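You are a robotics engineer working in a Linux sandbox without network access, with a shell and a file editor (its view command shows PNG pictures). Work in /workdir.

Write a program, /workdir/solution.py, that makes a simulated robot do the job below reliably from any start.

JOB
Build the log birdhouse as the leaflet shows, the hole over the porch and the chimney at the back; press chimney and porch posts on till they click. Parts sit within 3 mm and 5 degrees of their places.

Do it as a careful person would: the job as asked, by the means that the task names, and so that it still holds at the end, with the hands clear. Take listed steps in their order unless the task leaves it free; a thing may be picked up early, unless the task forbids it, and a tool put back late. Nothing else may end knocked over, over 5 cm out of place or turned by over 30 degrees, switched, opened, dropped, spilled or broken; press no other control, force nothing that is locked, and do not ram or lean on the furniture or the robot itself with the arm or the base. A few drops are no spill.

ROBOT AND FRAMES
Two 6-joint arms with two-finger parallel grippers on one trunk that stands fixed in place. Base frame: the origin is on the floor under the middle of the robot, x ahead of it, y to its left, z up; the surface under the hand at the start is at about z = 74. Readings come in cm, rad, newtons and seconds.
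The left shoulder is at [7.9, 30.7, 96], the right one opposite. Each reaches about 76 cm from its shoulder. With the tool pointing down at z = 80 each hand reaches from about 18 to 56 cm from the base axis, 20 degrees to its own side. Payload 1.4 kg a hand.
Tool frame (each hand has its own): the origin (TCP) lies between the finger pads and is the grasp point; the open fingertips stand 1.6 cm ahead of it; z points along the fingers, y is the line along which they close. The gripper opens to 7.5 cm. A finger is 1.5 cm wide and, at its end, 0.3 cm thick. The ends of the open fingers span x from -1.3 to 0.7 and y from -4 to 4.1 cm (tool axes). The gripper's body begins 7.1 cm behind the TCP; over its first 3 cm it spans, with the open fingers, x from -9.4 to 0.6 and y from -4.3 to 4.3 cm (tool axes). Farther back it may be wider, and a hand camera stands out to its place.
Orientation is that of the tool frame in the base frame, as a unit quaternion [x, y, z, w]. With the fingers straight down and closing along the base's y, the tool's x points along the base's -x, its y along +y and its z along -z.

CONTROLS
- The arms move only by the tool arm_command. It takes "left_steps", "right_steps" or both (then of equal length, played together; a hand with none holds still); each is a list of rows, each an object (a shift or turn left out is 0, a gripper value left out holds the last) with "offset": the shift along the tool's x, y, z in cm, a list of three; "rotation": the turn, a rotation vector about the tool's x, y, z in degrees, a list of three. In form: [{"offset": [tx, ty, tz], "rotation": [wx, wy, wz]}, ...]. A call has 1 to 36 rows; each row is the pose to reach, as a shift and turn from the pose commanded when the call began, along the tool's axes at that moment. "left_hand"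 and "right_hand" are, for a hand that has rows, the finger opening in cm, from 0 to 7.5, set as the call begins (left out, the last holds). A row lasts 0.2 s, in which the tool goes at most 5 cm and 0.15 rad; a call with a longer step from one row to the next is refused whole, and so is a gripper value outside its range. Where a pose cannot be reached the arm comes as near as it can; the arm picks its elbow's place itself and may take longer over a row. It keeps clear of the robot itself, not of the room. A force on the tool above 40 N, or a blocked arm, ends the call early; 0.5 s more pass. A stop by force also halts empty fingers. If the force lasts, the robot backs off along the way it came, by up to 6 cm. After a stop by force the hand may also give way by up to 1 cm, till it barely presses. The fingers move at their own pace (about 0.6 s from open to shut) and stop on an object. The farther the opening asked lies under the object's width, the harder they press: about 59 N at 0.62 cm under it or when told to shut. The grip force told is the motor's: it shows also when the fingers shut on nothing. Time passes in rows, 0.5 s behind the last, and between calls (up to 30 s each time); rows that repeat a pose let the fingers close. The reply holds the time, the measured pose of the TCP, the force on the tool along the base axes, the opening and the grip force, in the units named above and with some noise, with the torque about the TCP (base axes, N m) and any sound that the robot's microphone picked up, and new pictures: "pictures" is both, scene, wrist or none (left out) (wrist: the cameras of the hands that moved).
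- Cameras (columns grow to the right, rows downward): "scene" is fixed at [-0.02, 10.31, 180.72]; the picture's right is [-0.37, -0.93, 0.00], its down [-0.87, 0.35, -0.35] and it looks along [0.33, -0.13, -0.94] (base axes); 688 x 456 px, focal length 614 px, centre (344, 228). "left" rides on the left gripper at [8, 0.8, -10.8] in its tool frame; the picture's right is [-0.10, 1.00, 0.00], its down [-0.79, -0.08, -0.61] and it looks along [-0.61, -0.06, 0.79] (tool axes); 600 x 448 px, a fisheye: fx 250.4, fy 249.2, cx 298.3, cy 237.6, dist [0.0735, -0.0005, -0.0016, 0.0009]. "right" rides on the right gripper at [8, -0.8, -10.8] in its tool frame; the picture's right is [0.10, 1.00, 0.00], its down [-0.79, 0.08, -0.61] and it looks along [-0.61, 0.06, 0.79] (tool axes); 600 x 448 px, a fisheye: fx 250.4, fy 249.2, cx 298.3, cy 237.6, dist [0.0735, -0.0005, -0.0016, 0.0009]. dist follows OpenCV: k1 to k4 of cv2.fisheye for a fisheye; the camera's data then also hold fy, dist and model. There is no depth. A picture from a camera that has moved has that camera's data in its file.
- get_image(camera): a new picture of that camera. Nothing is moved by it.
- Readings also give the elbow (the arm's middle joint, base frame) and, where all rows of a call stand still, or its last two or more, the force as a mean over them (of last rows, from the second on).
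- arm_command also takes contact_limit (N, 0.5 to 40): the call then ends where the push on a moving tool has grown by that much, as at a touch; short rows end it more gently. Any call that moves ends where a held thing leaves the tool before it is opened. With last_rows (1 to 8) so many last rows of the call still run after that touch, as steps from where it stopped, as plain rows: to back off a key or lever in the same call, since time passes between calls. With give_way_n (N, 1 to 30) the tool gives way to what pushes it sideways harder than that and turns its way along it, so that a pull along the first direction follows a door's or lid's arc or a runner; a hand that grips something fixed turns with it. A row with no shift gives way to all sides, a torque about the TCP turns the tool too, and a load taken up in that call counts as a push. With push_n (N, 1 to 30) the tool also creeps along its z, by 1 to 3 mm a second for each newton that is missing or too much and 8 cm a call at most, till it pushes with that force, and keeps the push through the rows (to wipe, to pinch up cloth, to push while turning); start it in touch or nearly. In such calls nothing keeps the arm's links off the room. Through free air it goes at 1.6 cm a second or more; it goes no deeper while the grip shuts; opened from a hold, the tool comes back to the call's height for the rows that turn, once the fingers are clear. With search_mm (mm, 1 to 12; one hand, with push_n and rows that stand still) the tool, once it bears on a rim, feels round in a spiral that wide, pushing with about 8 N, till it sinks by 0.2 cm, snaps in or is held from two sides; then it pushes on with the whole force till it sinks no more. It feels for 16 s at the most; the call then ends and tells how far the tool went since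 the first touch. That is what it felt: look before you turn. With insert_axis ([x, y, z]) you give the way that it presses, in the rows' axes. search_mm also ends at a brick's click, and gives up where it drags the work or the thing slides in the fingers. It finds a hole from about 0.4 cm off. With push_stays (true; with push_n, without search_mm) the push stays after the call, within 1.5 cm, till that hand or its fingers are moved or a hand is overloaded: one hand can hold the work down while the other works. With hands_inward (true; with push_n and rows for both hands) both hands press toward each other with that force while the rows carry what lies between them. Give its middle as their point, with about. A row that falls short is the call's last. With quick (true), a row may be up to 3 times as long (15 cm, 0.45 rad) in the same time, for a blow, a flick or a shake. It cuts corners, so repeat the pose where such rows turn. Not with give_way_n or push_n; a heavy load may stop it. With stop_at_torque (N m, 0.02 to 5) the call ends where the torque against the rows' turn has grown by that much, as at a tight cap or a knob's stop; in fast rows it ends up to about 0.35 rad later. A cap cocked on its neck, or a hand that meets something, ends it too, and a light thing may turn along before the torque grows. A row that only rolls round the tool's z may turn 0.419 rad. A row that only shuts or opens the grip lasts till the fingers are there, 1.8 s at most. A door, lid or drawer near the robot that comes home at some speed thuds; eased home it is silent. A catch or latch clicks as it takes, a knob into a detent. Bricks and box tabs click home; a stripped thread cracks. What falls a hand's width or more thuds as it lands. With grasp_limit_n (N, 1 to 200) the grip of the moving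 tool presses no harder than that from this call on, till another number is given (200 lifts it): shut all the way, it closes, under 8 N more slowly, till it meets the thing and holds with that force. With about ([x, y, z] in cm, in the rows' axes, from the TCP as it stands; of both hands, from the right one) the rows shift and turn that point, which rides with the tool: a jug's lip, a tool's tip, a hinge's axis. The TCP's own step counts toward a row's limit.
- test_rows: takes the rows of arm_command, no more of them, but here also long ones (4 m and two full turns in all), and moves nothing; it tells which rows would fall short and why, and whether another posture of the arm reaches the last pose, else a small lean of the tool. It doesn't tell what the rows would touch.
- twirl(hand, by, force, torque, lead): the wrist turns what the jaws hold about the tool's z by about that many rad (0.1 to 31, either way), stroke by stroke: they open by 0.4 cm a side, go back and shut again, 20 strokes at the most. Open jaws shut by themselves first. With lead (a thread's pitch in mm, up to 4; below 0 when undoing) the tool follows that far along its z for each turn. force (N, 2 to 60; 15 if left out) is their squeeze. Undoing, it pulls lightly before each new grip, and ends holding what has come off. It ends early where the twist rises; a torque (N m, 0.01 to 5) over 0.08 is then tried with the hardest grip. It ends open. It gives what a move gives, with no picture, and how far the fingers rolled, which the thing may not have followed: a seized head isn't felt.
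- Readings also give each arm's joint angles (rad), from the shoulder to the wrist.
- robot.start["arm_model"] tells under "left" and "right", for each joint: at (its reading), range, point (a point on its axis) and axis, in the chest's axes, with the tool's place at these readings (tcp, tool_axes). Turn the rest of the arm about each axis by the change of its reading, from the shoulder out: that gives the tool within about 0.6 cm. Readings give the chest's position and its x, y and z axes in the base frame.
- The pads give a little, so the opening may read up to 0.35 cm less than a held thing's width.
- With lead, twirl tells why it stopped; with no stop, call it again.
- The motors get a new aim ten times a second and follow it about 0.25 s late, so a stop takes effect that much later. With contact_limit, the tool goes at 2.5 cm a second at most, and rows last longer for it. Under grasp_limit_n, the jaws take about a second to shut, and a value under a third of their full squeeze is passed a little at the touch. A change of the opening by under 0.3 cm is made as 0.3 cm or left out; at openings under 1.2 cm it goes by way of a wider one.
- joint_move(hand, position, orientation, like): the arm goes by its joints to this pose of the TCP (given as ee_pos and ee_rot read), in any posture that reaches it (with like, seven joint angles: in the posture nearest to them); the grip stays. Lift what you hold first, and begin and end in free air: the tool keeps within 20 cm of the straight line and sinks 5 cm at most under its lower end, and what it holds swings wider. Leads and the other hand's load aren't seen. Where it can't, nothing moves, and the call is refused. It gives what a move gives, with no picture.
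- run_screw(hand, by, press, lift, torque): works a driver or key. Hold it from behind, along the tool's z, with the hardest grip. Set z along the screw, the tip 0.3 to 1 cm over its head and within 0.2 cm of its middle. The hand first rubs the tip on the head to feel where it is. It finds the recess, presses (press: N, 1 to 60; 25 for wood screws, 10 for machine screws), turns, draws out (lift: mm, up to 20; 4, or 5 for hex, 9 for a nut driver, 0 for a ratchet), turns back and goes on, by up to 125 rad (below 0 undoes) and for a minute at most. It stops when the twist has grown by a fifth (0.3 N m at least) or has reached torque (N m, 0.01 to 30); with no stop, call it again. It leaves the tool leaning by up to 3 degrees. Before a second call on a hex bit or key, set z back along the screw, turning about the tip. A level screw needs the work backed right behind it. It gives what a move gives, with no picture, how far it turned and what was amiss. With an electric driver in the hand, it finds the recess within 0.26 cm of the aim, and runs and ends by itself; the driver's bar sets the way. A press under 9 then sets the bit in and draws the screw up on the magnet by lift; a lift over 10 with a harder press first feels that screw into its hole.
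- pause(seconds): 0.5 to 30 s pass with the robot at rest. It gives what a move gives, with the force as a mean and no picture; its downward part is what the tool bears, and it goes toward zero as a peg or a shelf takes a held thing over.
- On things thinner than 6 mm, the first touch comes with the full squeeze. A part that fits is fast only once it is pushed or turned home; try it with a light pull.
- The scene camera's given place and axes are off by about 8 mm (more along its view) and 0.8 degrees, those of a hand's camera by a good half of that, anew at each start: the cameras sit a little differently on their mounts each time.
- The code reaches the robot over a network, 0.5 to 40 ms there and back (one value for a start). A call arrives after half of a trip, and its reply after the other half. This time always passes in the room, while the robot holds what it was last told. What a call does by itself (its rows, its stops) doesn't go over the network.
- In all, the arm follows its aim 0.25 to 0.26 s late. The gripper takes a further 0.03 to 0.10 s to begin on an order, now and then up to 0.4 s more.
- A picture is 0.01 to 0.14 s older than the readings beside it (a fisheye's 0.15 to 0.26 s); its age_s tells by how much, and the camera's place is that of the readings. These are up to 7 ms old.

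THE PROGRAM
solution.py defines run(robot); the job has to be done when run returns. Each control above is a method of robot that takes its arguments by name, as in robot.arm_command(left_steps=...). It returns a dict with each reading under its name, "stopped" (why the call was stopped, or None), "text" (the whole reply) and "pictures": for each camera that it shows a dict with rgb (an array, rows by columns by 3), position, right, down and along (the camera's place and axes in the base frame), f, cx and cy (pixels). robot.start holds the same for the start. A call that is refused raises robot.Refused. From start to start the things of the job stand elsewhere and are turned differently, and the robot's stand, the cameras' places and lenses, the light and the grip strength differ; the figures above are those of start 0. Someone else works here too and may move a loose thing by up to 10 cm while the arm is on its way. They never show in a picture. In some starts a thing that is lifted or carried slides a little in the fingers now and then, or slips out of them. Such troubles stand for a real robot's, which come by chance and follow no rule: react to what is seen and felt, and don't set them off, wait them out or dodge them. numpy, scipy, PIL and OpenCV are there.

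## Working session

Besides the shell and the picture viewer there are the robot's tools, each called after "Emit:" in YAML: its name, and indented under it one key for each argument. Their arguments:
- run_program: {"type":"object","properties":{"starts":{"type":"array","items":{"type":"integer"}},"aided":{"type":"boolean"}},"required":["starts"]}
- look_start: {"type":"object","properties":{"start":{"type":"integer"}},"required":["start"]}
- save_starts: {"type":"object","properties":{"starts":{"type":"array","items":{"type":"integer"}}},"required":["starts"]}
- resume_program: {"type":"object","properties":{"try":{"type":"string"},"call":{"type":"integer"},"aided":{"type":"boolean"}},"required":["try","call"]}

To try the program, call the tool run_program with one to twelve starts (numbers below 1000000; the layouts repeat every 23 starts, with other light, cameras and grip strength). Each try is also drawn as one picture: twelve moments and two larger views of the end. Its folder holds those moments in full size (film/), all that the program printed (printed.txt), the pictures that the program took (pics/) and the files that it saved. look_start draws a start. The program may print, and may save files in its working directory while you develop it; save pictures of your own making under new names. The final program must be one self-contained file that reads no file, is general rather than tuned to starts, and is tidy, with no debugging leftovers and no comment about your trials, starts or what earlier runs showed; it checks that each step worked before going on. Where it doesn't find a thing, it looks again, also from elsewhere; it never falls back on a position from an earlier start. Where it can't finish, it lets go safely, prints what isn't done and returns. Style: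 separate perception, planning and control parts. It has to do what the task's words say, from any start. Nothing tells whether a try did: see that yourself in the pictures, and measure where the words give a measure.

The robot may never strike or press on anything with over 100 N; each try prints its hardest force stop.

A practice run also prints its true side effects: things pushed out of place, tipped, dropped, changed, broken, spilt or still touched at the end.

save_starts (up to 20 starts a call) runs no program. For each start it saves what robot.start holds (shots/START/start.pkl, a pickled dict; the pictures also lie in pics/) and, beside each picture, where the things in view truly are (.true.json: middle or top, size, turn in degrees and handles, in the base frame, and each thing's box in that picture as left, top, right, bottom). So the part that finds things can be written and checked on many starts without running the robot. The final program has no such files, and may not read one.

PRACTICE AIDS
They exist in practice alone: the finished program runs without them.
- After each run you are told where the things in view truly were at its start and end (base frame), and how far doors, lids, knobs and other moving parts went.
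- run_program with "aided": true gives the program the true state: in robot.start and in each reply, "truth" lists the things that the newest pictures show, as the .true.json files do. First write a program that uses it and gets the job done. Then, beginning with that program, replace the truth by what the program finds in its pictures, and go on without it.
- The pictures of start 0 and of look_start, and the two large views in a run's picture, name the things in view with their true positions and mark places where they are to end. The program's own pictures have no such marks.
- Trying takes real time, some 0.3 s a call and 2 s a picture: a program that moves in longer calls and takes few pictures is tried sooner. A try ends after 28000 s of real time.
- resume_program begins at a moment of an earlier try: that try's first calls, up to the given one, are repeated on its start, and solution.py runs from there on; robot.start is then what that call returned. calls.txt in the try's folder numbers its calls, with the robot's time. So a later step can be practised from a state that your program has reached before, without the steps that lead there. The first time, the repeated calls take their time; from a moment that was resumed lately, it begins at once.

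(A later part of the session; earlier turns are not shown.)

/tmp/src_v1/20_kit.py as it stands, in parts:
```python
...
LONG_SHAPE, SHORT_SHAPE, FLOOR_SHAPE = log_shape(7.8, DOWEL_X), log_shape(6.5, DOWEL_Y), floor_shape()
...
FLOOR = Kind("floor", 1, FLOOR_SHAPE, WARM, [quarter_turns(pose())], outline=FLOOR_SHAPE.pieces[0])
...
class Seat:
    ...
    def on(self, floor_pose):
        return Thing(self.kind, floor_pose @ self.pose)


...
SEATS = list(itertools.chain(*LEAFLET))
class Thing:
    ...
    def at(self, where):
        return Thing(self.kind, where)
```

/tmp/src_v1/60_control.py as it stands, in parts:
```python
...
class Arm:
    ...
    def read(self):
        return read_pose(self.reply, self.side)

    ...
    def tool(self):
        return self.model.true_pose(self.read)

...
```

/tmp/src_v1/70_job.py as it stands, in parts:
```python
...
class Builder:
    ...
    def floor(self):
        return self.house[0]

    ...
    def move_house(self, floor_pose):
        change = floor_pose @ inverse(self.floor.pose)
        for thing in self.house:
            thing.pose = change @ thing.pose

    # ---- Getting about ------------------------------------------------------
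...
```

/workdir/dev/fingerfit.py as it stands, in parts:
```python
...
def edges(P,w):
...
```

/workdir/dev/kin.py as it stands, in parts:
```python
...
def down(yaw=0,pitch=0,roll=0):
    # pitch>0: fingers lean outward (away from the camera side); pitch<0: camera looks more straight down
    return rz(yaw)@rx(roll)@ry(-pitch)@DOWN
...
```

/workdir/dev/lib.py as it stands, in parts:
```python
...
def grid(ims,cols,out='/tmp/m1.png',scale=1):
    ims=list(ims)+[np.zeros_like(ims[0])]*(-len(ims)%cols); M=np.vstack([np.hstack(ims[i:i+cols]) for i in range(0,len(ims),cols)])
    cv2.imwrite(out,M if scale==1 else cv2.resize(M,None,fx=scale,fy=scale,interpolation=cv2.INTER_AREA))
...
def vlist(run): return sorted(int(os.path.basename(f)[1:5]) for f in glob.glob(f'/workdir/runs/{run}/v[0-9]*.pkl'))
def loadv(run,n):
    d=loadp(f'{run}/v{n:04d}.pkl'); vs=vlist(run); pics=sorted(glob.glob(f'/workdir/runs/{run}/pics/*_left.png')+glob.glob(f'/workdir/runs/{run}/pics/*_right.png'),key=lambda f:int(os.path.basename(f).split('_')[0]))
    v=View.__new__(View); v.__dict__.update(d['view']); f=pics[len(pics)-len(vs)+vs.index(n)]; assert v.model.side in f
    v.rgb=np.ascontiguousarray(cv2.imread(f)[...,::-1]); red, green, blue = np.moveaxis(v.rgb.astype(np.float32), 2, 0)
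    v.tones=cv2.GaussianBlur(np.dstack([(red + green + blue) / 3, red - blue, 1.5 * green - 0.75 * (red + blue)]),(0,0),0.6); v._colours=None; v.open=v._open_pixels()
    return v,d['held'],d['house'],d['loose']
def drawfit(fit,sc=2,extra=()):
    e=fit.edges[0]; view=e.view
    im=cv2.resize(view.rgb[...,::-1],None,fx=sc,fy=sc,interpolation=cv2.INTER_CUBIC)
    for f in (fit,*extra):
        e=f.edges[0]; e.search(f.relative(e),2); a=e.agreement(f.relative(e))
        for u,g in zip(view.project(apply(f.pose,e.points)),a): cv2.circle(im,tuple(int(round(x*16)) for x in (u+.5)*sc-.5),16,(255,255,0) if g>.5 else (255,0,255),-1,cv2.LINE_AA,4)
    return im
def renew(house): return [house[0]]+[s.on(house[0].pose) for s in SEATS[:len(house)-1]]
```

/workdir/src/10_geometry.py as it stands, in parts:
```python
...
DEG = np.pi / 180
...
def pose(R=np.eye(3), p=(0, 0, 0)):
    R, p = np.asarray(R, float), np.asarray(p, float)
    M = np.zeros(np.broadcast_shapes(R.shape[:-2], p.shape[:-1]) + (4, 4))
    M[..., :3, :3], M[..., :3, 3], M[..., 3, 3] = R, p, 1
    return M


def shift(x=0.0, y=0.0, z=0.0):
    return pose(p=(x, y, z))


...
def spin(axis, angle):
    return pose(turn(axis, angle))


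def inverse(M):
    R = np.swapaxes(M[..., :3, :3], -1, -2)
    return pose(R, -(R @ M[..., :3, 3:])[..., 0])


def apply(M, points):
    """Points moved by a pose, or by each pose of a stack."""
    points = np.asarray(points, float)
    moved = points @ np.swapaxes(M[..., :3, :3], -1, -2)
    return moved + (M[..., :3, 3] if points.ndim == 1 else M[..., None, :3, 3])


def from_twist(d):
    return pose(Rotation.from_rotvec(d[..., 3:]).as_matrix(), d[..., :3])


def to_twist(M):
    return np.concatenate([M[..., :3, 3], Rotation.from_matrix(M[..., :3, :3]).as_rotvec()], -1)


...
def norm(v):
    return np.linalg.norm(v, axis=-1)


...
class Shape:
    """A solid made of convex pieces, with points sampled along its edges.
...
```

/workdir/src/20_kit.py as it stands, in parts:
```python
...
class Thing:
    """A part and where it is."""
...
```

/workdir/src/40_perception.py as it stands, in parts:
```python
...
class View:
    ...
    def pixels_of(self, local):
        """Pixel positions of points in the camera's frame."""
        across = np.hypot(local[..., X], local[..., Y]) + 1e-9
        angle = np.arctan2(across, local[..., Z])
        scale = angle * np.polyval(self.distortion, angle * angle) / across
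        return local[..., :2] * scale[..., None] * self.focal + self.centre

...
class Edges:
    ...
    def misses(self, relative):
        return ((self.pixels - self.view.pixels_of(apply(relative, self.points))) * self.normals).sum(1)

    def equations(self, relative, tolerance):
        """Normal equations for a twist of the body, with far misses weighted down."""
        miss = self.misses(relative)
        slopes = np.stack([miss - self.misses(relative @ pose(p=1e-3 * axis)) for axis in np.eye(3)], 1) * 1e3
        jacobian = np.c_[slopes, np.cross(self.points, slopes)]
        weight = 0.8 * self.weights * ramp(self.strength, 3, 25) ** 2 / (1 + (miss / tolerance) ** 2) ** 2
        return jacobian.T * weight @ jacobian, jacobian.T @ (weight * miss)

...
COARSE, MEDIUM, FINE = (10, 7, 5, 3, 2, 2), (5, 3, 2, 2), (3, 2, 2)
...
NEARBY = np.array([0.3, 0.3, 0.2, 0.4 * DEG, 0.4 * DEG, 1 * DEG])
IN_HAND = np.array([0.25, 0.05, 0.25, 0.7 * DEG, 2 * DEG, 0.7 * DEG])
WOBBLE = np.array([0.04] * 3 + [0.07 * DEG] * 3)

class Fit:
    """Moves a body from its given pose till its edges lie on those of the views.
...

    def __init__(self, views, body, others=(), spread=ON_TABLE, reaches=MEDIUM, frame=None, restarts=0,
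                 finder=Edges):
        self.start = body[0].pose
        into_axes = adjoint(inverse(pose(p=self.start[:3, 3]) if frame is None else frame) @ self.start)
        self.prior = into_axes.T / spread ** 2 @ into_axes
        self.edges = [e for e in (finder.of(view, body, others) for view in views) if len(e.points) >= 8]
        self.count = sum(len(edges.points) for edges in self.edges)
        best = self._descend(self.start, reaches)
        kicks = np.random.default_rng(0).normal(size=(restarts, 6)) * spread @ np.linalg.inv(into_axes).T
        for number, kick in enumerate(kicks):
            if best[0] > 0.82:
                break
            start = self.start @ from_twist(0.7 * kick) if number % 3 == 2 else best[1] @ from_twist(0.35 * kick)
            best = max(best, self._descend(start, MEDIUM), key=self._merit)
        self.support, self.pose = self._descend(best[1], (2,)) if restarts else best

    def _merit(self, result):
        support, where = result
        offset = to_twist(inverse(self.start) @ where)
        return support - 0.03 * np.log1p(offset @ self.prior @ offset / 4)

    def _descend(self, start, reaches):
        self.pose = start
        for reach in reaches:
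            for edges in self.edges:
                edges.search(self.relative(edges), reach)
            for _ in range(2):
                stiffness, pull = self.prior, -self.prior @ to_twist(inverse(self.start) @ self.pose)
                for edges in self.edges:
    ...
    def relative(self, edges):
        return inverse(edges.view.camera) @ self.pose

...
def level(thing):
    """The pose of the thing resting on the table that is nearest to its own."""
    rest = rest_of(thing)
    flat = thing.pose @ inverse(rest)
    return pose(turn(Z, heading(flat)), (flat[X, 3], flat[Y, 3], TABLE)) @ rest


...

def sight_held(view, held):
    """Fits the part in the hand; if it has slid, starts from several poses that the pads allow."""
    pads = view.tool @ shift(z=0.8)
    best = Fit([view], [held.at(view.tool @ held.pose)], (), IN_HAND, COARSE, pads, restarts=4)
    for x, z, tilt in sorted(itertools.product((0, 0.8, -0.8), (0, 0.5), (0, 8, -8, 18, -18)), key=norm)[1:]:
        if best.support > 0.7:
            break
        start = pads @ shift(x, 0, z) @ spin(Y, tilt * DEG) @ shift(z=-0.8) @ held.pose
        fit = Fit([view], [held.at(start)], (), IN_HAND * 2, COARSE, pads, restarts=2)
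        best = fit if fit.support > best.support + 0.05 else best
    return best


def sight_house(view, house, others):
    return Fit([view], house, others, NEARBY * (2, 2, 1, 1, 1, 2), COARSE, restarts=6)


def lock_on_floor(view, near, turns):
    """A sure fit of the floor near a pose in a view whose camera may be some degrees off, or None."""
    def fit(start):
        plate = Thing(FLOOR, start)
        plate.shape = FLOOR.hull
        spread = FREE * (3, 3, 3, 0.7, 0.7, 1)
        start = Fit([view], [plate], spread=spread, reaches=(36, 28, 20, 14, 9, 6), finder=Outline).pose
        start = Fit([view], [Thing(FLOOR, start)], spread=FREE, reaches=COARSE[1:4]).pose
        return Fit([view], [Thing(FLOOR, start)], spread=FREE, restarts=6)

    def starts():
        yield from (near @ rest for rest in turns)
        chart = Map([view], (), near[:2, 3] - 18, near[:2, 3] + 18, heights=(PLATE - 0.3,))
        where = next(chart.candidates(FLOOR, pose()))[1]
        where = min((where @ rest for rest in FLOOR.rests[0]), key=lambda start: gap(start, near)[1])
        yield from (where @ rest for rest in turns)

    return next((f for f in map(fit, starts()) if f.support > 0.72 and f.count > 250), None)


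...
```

View /tmp/m1.png

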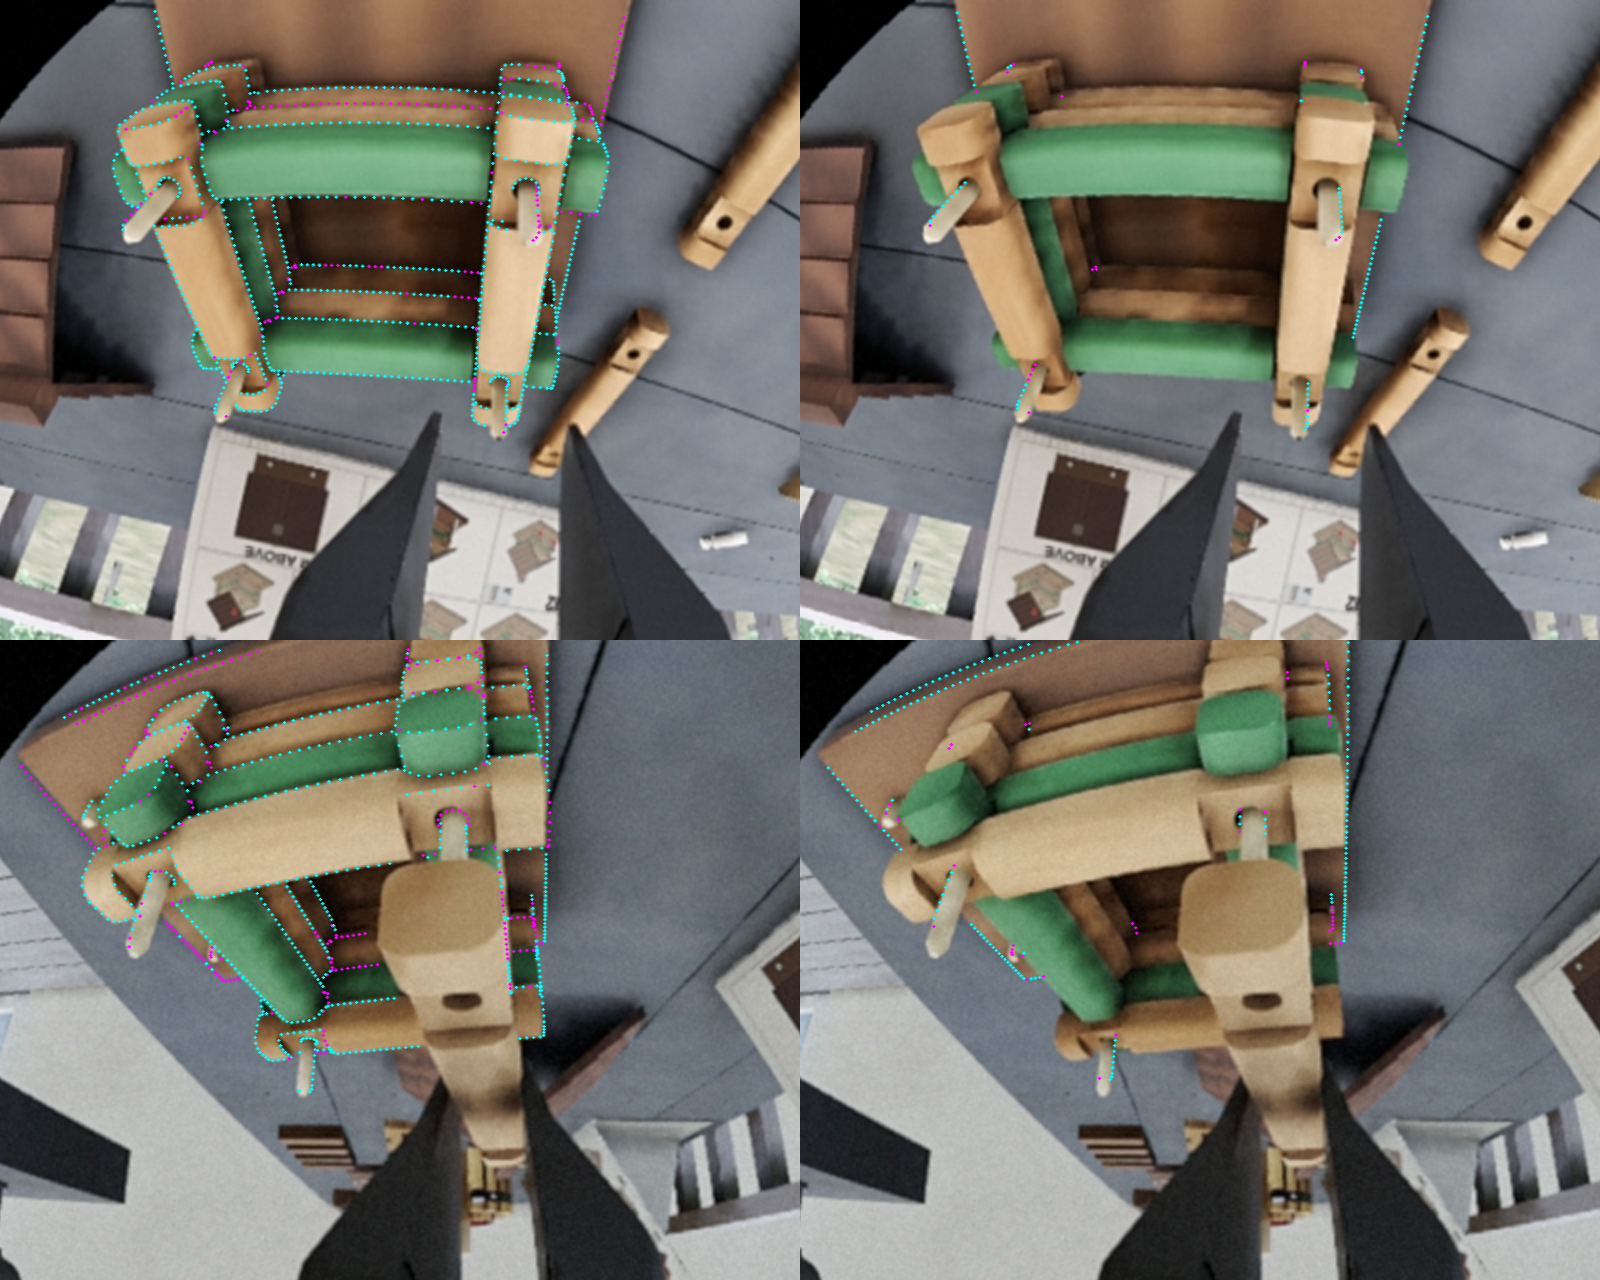

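```bash
cd /workdir; cat > /tmp/t.py <<'EOF'
from lib import *
def part(pieces,M):
    t=Thing(FLOOR,M); t.shape=Shape(pieces); return t
ps=FLOOR_SHAPE.pieces
for run,n in(('018_start1',421),('018_start1',439),('018_start1',450),('018_start1',464),('018_start1',471),('018_start2',512)):
    v,held,house,loose=loadv(run,n); house=renew(house if n!=471 else loadv(run,464)[2]); o=[x for x in loose if norm(x.middle-house[0].middle)<20]+([held.at(v.tool@held.pose)] if held else [])
    f=Fit([v],house,o,NEARBY*(2,2,1,1,1,2),COARSE,restarts=20); M=f.pose
    G=[t.at(M@inverse(house[0].pose)@t.pose) for t in house]; print(run,n,round(f.support,2),M[:3,3],v.focal,v.distortion)
    sp=np.array([.3,.3,.3,1e-4,1e-4,1e-4])
    for name,t,rest in [('plate',part(ps[:1],M),G[1:]+[part(ps[1:],M)]),('dowels',part(ps[6:8]+ps[13:15],M),G[1:])]+[(i,G[i],G[:i]+G[i+1:]) for i in range(1,len(G))]:
        g=Fit([v],[t],rest+o,sp,MEDIUM,restarts=5)
        if g.count>45: print('    ',name,'%.2f/%d'%(g.support,g.count),(inverse(M)@g.pose)[:3,3]-(inverse(M)@t.pose)[:3,3],end='')
    print()
EOF
./py /tmp/t.py
```

```text
018_start1 421 0.82 [44.13 -3.75 73.94] [250.4 249.2] [ 0.   -0.   -0.    0.07  1.  ]
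     plate 0.94/102 [-0.01 -0.01  0.05]     dowels 0.90/98 [-0.05  0.02  0.11]     8 0.83/86 [-0.02  0.16 -0.11]     9 0.94/127 [ 0.04  0.07 -0.08]     10 0.92/132 [-0.02  0.01 -0.07]     11 0.93/169 [ 0.01  0.03 -0.02]
018_start1 439 0.72 [44.1  -3.83 73.86] [250.4 249.2] [ 0.   -0.   -0.    0.07  1.  ]
     9 0.88/80 [-0.08 -0.06  0.03]     10 0.85/104 [ 0.08  0.1  -0.25]     11 0.88/162 [ 0.16  0.15 -0.17]
018_start1 450 0.8 [44.33 -3.88 73.85] [250.4 249.2] [ 0.   -0.   -0.    0.07  1.  ]
     plate 0.88/55 [-0.1  -0.    0.02]     5 0.68/47 [ 0.25  0.03 -0.03]     9 0.86/104 [ 0.17  0.39 -0.4 ]     10 0.91/101 [ 0.18  0.2  -0.51]     11 0.86/162 [ 0.31  0.31 -0.37]     12 0.88/161 [-0.03  0.32 -0.42]
018_start1 464 0.7 [43.8  -4.26 73.78] [250.4 249.2] [ 0.   -0.   -0.    0.07  1.  ]
     plate 0.92/157 [-0.05  0.04 -0.2 ]     2 0.36/46 [-0.09 -0.07 -0.  ]     6 0.40/56 [-0.12 -0.04 -0.08]     10 0.55/108 [-0.14 -0.21 -0.19]     11 0.69/95 [ 0.03  0.27 -0.05]     12 0.83/153 [ 0.53 -0.42 -0.66]
018_start1 471 0.7 [43.85 -4.31 73.84] [250.4 249.2] [ 0.   -0.   -0.    0.07  1.  ]
     plate 0.88/133 [-0.07  0.05 -0.16]     6 0.32/55 [-0.12  0.01 -0.08]     9 0.51/62 [-0.22 -0.01 -0.25]     10 0.55/107 [-0.15 -0.22 -0.18]     11 0.69/99 [ 0.08  0.3  -0.07]     12 0.75/145 [ 0.38 -0.23 -0.45]
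018_start2 512 0.71 [43.91 -8.29 74.2 ] [250.4 249.2] [ 0.   -0.   -0.    0.07  1.  ]
     plate 0.75/164 [-0.04  0.06  0.05]     dowels 0.93/48 [-0.06  0.07  0.06]     9 0.90/50 [ 0.1  -0.02 -0.18]     10 0.90/94 [ 0.03 -0.07 -0.08]     11 0.92/104 [ 0.16  0.01 -0.04]     12 0.82/142 [ 0.06 -0.04 -0.04]
```

```bash
cd /workdir; cat > /tmp/t.py <<'EOF'
from lib import *
ims=[]
for run,n in(('018_start1',450),('018_start1',464)):
    v,held,house,loose=loadv(run,n); house=renew(house); o=[x for x in loose if norm(x.middle-house[0].middle)<20]+([held.at(v.tool@held.pose)] if held else [])
    f=Fit([v],house,o,NEARBY*(2,2,1,1,1,2),COARSE,restarts=20); M=f.pose
    G=[t.at(M@inverse(house[0].pose)@t.pose) for t in house]; print(apply(inverse(M),v.eye))
    sp=np.array([.3,.3,.3,1e-4,1e-4,1e-4])
    g=Fit([v],[G[12]],G[:12]+o,sp,MEDIUM,restarts=5); print(g.support,to_twist(inverse(G[12].pose)@g.pose))
    ims+=[drawfit(f,3)[30:730,250:1100],drawfit(g,3)[30:730,250:1100]]
grid(ims,2)
EOF
./py /tmp/t.py
```

```text
[-4.58 -8.68 22.12]
0.8833280577394076 [ 0.33  0.03 -0.42  0.    0.    0.  ]
[-14.51   8.12  18.61]
0.828300033720684 [-0.43 -0.54 -0.66 -0.    0.    0.  ]
```

View /tmp/m1.png

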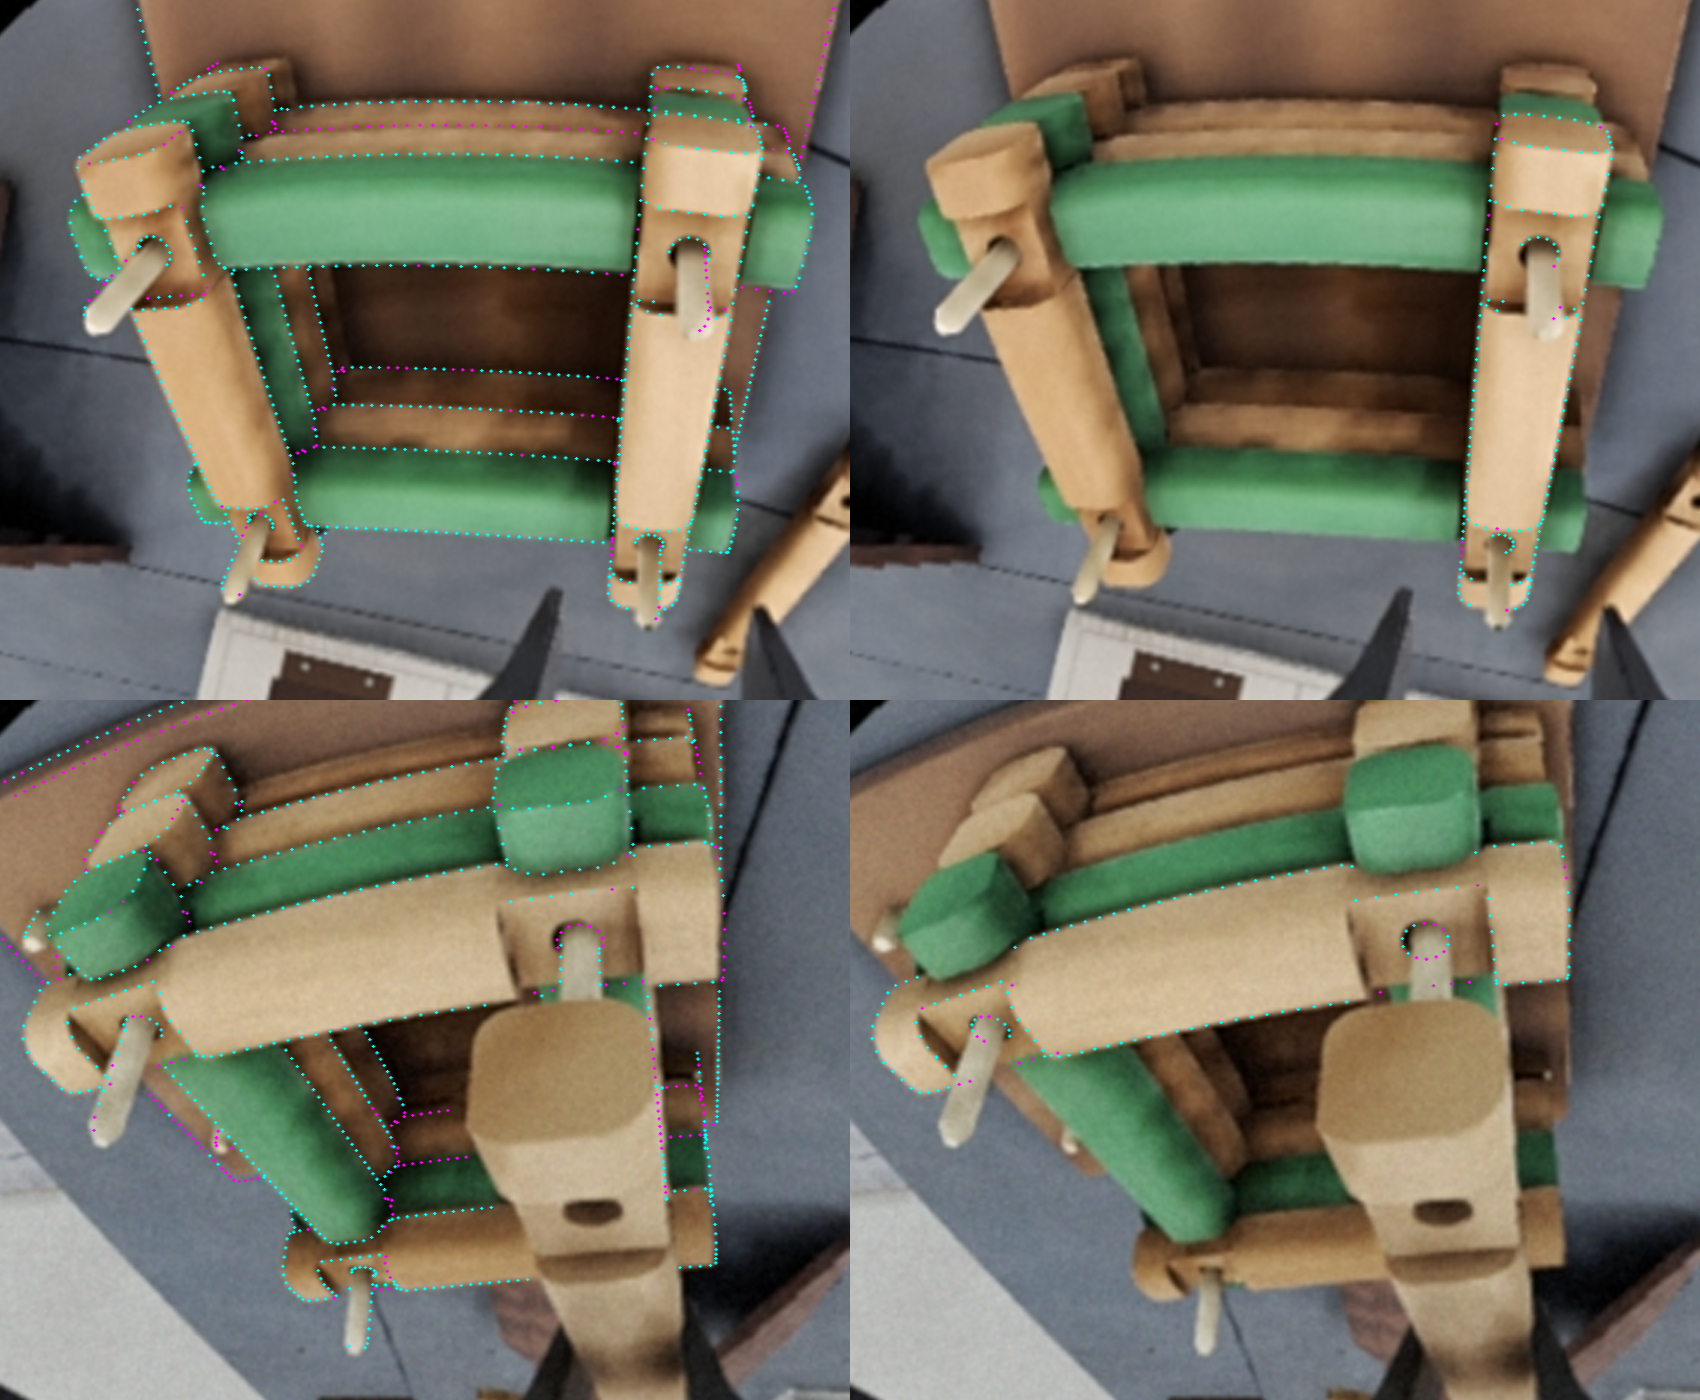

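```bash
cd /workdir; python3 - <<'EOF'
p='src/70_job.py'; s=open(p).read()
s=s.replace('''        change = floor_pose @ inverse(self.floor.pose)
        for thing in self.house:
            thing.pose = change @ thing.pose
''','''        for thing in self.house[1:]:
            thing.pose = floor_pose @ inverse(self.floor.pose) @ thing.pose
        self.floor.pose = floor_pose
''')
open(p,'w').write(s)
p='dev/lib.py'; s=open(p).read()
s=s.replace("def renew(house): return [house[0]]+[s.on(house[0].pose) for s in SEATS[:len(house)-1]]","def renew(house):\n    f=house[0].at(level(house[0])); return [f]+[s.on(f.pose) for s in SEATS[:len(house)-1]]")
open(p,'w').write(s)
EOF
cat > /tmp/t.py <<'EOF'
from lib import *
print(np.linalg.svd(loadv('018_start1',464)[2][0].pose[:3,:3])[1])
run=sys.argv[1]; rng=np.random.default_rng(1); res={}; S=[]
for n in vlist(run):
    v,held,house,loose=loadv(run,n)
    if held is None: continue
    held.pose=from_twist(to_twist(held.pose)); pads=v.tool@shift(z=.8)
    ref=Fit([v],[held.at(v.tool@held.pose)],(),IN_HAND*1.5,COARSE,pads,restarts=60); G=inverse(v.tool)@ref.pose; S.append((n,round(ref.support,2),*(to_twist(G@inverse(held.pose))*np.r_[1,1,1,57,57,57]).round(2)))
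    for name,sd in (('small',(.15,.12,1)),('slid',(.6,.4,7))):
      for trial in range(2):
        d=rng.normal(size=3)*sd; st=shift(d[0],0,.8+d[1])@spin(Y,d[2]*DEG)@shift(z=-.8)@G
        t0=time.process_time(); f=sight_held(v,held.at(st)); e=max(norm(apply(f.pose,p)-apply(ref.pose,p)) for p in np.array([[5,0,0],[-5,0,0.]]))
        res.setdefault(name,[]).append((e<.12,time.process_time()-t0,f.support,ref.support,e))
print(np.array(S))
for k,r in res.items(): r=np.array(r); print(k,len(r),r[:,:2].mean(0),r[r[:,0]==0][:,2:].round(2).tolist())
EOF
./py /tmp/t.py 018_start1 > /tmp/o1 & ./py /tmp/t.py 018_start2 >/tmp/o2; wait; cat /tmp/o1; tail -2 /tmp/o2
```

```text
[1.01 1.01 1.  ]
[[118.     0.76  -0.1   -0.12  -0.09   0.02   0.14  -0.23]
 [122.     0.76  -0.11  -0.02   0.16  -0.35  -0.57   0.08]
 [129.     0.79  -0.11  -0.01   0.11  -0.27  -0.36   0.09]
 [150.     0.81  -0.07  -0.12  -0.05  -0.23  -0.41  -0.12]
 [153.     0.81  -0.03  -0.01   0.03  -0.15  -0.09   0.22]
 [174.     0.87   0.04  -0.02   0.11   0.2   -0.36   0.18]
 [176.     0.87  -0.01  -0.02   0.05   0.11  -0.19  -0.05]
 [195.     0.89  -0.01  -0.02   0.07   0.26  -0.     0.14]
 [201.     0.87  -0.06  -0.01   0.09  -0.01  -0.35   0.26]
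 [222.     0.74   0.09  -0.12   0.16   0.24   0.22  -0.24]
 [227.     0.69  -0.24  -0.06   0.44  -0.08  -1.32  -0.57]
 [230.     0.71   0.09  -0.03   0.18  -0.37   0.52   0.75]
 [235.     0.8   -0.16  -0.04   0.28  -0.5   -0.26  -0.38]
 [242.     0.73  -0.21  -0.     0.43  -0.59  -1.15  -0.45]
 [249.     0.79  -0.18  -0.05   0.31  -0.37  -0.31  -0.32]
 [253.     0.75  -0.11   0.02   0.21  -0.21  -0.56  -0.07]
 [255.     0.77  -0.02  -0.02   0.09  -0.22  -0.36  -0.12]
 [273.     0.77  -0.01  -0.08   0.03  -0.21   0.23   0.26]
 [276.     0.84  -0.05  -0.04   0.03  -0.18  -0.17   0.12]
 [301.     0.84   0.12  -0.02   0.03   0.41  -0.06   0.09]
 [303.     0.85  -0.01   0.02   0.02   0.24  -0.13  -0.15]
 [326.     0.9   -0.13  -0.04  -0.04   0.32  -0.37  -0.02]
 [328.     0.89  -0.01  -0.01   0.05   0.25  -0.28  -0.18]
 [353.     0.81   0.06  -0.11   0.1   -0.16  -0.38  -0.17]
 [355.     0.81  -0.    -0.03   0.05  -0.01  -0.09   0.04]
 [378.     0.89  -0.04  -0.09   0.06  -0.04  -0.13  -0.37]
 [382.     0.9   -0.14  -0.08   0.33  -0.03  -1.61  -0.35]
 [407.     0.9   -0.1   -0.03  -0.04   0.15  -0.11  -0.13]
 [410.     0.9    0.     0.01   0.02   0.24  -0.09   0.13]
 [433.     0.89   0.08  -0.06   0.03   0.2   -0.05  -0.29]
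 [439.     0.9    0.02   0.04   0.     0.39  -0.02  -0.01]
 [464.     0.75  -0.05  -0.11   0.08  -0.19  -0.22   0.1 ]
 [468.     0.8   -0.07  -0.06   0.24  -0.47  -0.4   -0.05]
 [471.     0.83  -0.1    0.02   0.15  -0.3   -0.21   0.22]]
small 68 [0.9  0.06] [[0.65, 0.74, 0.25], [0.67, 0.69, 0.27], [0.76, 0.69, 0.14], [0.73, 0.73, 0.12], [0.69, 0.89, 0.41], [0.69, 0.89, 0.41], [0.71, 0.75, 0.25]]
slid 68 [0.65 0.23] [[0.62, 0.76, 0.34], [0.67, 0.76, 0.34], [0.62, 0.79, 0.35], [0.62, 0.79, 0.35], [0.64, 0.74, 0.26], [0.65, 0.74, 0.26], [0.66, 0.69, 0.28], [0.67, 0.69, 0.27], [0.61, 0.8, 0.63], [0.61, 0.8, 0.5], [0.71, 0.73, 0.15], [0.64, 0.73, 0.3], [0.69, 0.79, 0.22], [0.68, 0.77, 0.22], [0.61, 0.77, 0.41], [0.72, 0.9, 0.46], [0.71, 0.9, 0.46], [0.58, 0.89, 0.88], [0.7, 0.81, 0.24], [0.71, 0.81, 0.24], [0.73, 0.81, 0.26], [0.69, 0.89, 0.44], [0.69, 0.89, 0.45], [0.64, 0.9, 0.5]]
small 54 [0.98 0.04] [[0.7, 0.82, 0.38]]
slid 54 [0.69 0.17] [[0.66, 0.79, 0.36], [0.66, 0.79, 0.36], [0.69, 0.81, 0.35], [0.71, 0.84, 0.54], [0.66, 0.82, 0.43], [0.68, 0.76, 0.24], [0.63, 0.77, 0.27], [0.68, 0.82, 0.38], [0.71, 0.82, 0.33], [0.71, 0.79, 0.27], [0.73, 0.79, 0.27], [0.7, 0.77, 0.23], [0.73, 0.78, 0.23], [0.76, 0.87, 0.9], [0.49, 0.87, 1.16], [0.71, 0.68, 1.5], [0.71, 0.74, 0.49]]
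```

```bash
cd /workdir; python3 - <<'EOF'
p='src/40_perception.py'; s=open(p).read()
old=s[s.index("        best = self._descend(self.start, reaches)\n"):s.index("    def _merit(self, result):")]
new='''        best = self._descend(self.start, reaches)
        if restarts and self.edges:
            best = self._descend(self._improve(best, restarts, enough)[1], (2,))
        self.support, self.pose = best

    def _improve(self, best, restarts, enough):
        """Tries steps that move the edges by a few pixels, and now and then a fresh start."""
        jacobian = np.vstack([edges.jacobian(self.relative(edges)) for edges in self.edges])
        visible = jacobian.T @ jacobian / len(jacobian)
        near, far = (np.linalg.cholesky(np.linalg.inv(m)) for m in (2 * self.prior + visible / 6, 1.5 * self.prior))
        for number, kick in enumerate(np.random.default_rng(0).normal(size=(restarts, 6))):
            if best[0] > enough:
                break
            if number % 3 == 2:
                result = self._descend(self.start @ from_twist(far @ kick), COARSE)
            else:
                result = self._descend(best[1] @ from_twist(near @ kick), MEDIUM)
            best = max(best, result, key=self._merit)
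        return best

'''
s=s.replace(old,new).replace("frame=None, restarts=0,\n                 finder=Edges):","frame=None, restarts=0,\n                 enough=0.82, finder=Edges):")
old=s[s.index("    def equations(self, relative, tolerance):"):s.index("        weight = 0.8 * self.weights")]
new='''    def jacobian(self, relative):
        """Pixels that each point moves across its edge for a twist of the body."""
        steps = relative @ pose(p=1e-3 * np.eye(4, 3))
        across = (self.view.pixels_of(apply(steps, self.points)) * self.normals).sum(2)
        slopes = (across[:3] - across[3]).T * 1e3
        return np.c_[slopes, np.cross(self.points, slopes)]

    def equations(self, relative, tolerance):
        """Normal equations for a twist of the body, with far misses weighted down."""
        miss, jacobian = self.misses(relative), self.jacobian(relative)
'''
s=s.replace(old,new)
old=s[s.index("def sight_held(view, held):"):s.index("def lock_on_floor(")]
new='''def sight_held(view, held):
    """Fits the part in the hand; unless it is plainly where it was, also as if it had slid."""
    pads, body = view.tool @ shift(z=0.8), [held.at(view.tool @ held.pose)]
    best = Fit([view], body, (), IN_HAND, MEDIUM, pads, restarts=24, enough=0.88)
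    if best.support < 0.76:
        slid = Fit([view], body, (), SLID, (20, 14) + COARSE, pads, restarts=60)
        slid = Fit([view], [held.at(slid.pose)], (), IN_HAND, MEDIUM, pads, restarts=24, enough=0.88)
        best = slid if slid.support > best.support + 0.03 else best
    return best


def sight_house(view, house, others):
    return Fit([view], house, others, NEARBY * (2, 2, 0.6, 0.6, 0.6, 1.5), (20, 14) + COARSE, restarts=24)


'''
s=s.replace(old,new).replace("WOBBLE = np","SLID = np.array([0.9, 0.07, 0.6, 1 * DEG, 12 * DEG, 1 * DEG])\nWOBBLE = np")
open(p,'w').write(s)
EOF
sed -i 's/^print(np.array(S))/print(np.sort(np.array(S)[:,1]))/' /tmp/t.py
./py /tmp/t.py 018_start1 > /tmp/o1 & ./py /tmp/t.py 018_start2 >/tmp/o2; wait; cat /tmp/o1 /tmp/o2
cat > /tmp/t2.py <<'EOF'
from lib import *
run=sys.argv[1]; rng=np.random.default_rng(1); res=[]
for n in vlist(run):
    v,held,house,loose=loadv(run,n)
    if not house or norm(house[0].middle-v.tool[:3,3])>13 or n==471 or (held is None and v.tool[2,3]<84): continue
    house=renew(house); o=[x for x in loose if norm(x.middle-house[0].middle)<20]+([held.at(v.tool@held.pose)] if held else [])
    ref=Fit([v],house,o,NEARBY*(3,3,1,1,1,3),COARSE,restarts=30)
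    G=[t.at(ref.pose@inverse(house[0].pose)@t.pose) for t in house]
    for trial in range(2):
        d=rng.normal(size=3)*(.5,.5,1.5*DEG); L=level(G[0]); st=shift(d[0],d[1])@L@spin(Z,d[2]); B=[t.at(st@inverse(G[0].pose)@t.pose) for t in G]
        t0=time.process_time(); f=sight_house(v,B,o); e=norm(apply(f.pose,np.array([0,2.4,10.]))-apply(ref.pose,np.array([0,2.4,10.])))
        res.append((e<.15,time.process_time()-t0,f.support,ref.support,e,len(house)))
r=np.array(res); print(len(r),r[:,:2].mean(0),r[r[:,0]==0][:,2:].round(2).tolist(),np.sort(r[::2,3])[:8])
EOF
./py /tmp/t2.py 018_start1 & ./py /tmp/t2.py 018_start2; wait
```

```text
[1.01 1.01 1.  ]
[0.69 0.7  0.73 0.74 0.75 0.76 0.76 0.76 0.77 0.77 0.79 0.79 0.8  0.8  0.81 0.81 0.81 0.81 0.83 0.84 0.84 0.85 0.87 0.87 0.87 0.89 0.89 0.89 0.89 0.9  0.9  0.9  0.9
 0.9 ]
small 68 [0.99 0.15] [[0.76, 0.69, 0.16]]
slid 68 [0.96 0.27] [[0.75, 0.69, 0.21], [0.76, 0.69, 0.17], [0.48, 0.89, 1.98]]
[1.01 1.01 1.  ]
[0.69 0.71 0.74 0.76 0.76 0.77 0.77 0.79 0.79 0.79 0.81 0.82 0.82 0.82 0.84 0.86 0.87 0.87 0.87 0.87 0.88 0.88 0.88 0.89 0.9  0.9  0.9 ]
small 54 [1.   0.15] []
slid 54 [0.96 0.25] [[0.69, 0.69, 1.5], [0.75, 0.74, 0.13]]
94 [0.98 0.31] [[0.31, 0.69, 1.47, 8.0], [0.37, 0.72, 1.24, 13.0]] [0.67 0.69 0.69 0.7  0.71 0.71 0.72 0.72]
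84 [0.96 0.37] [[0.39, 0.8, 0.84, 2.0], [0.42, 0.77, 0.76, 10.0], [0.71, 0.76, 0.18, 12.0]] [0.61 0.62 0.68 0.7  0.71 0.72 0.72 0.72]
```

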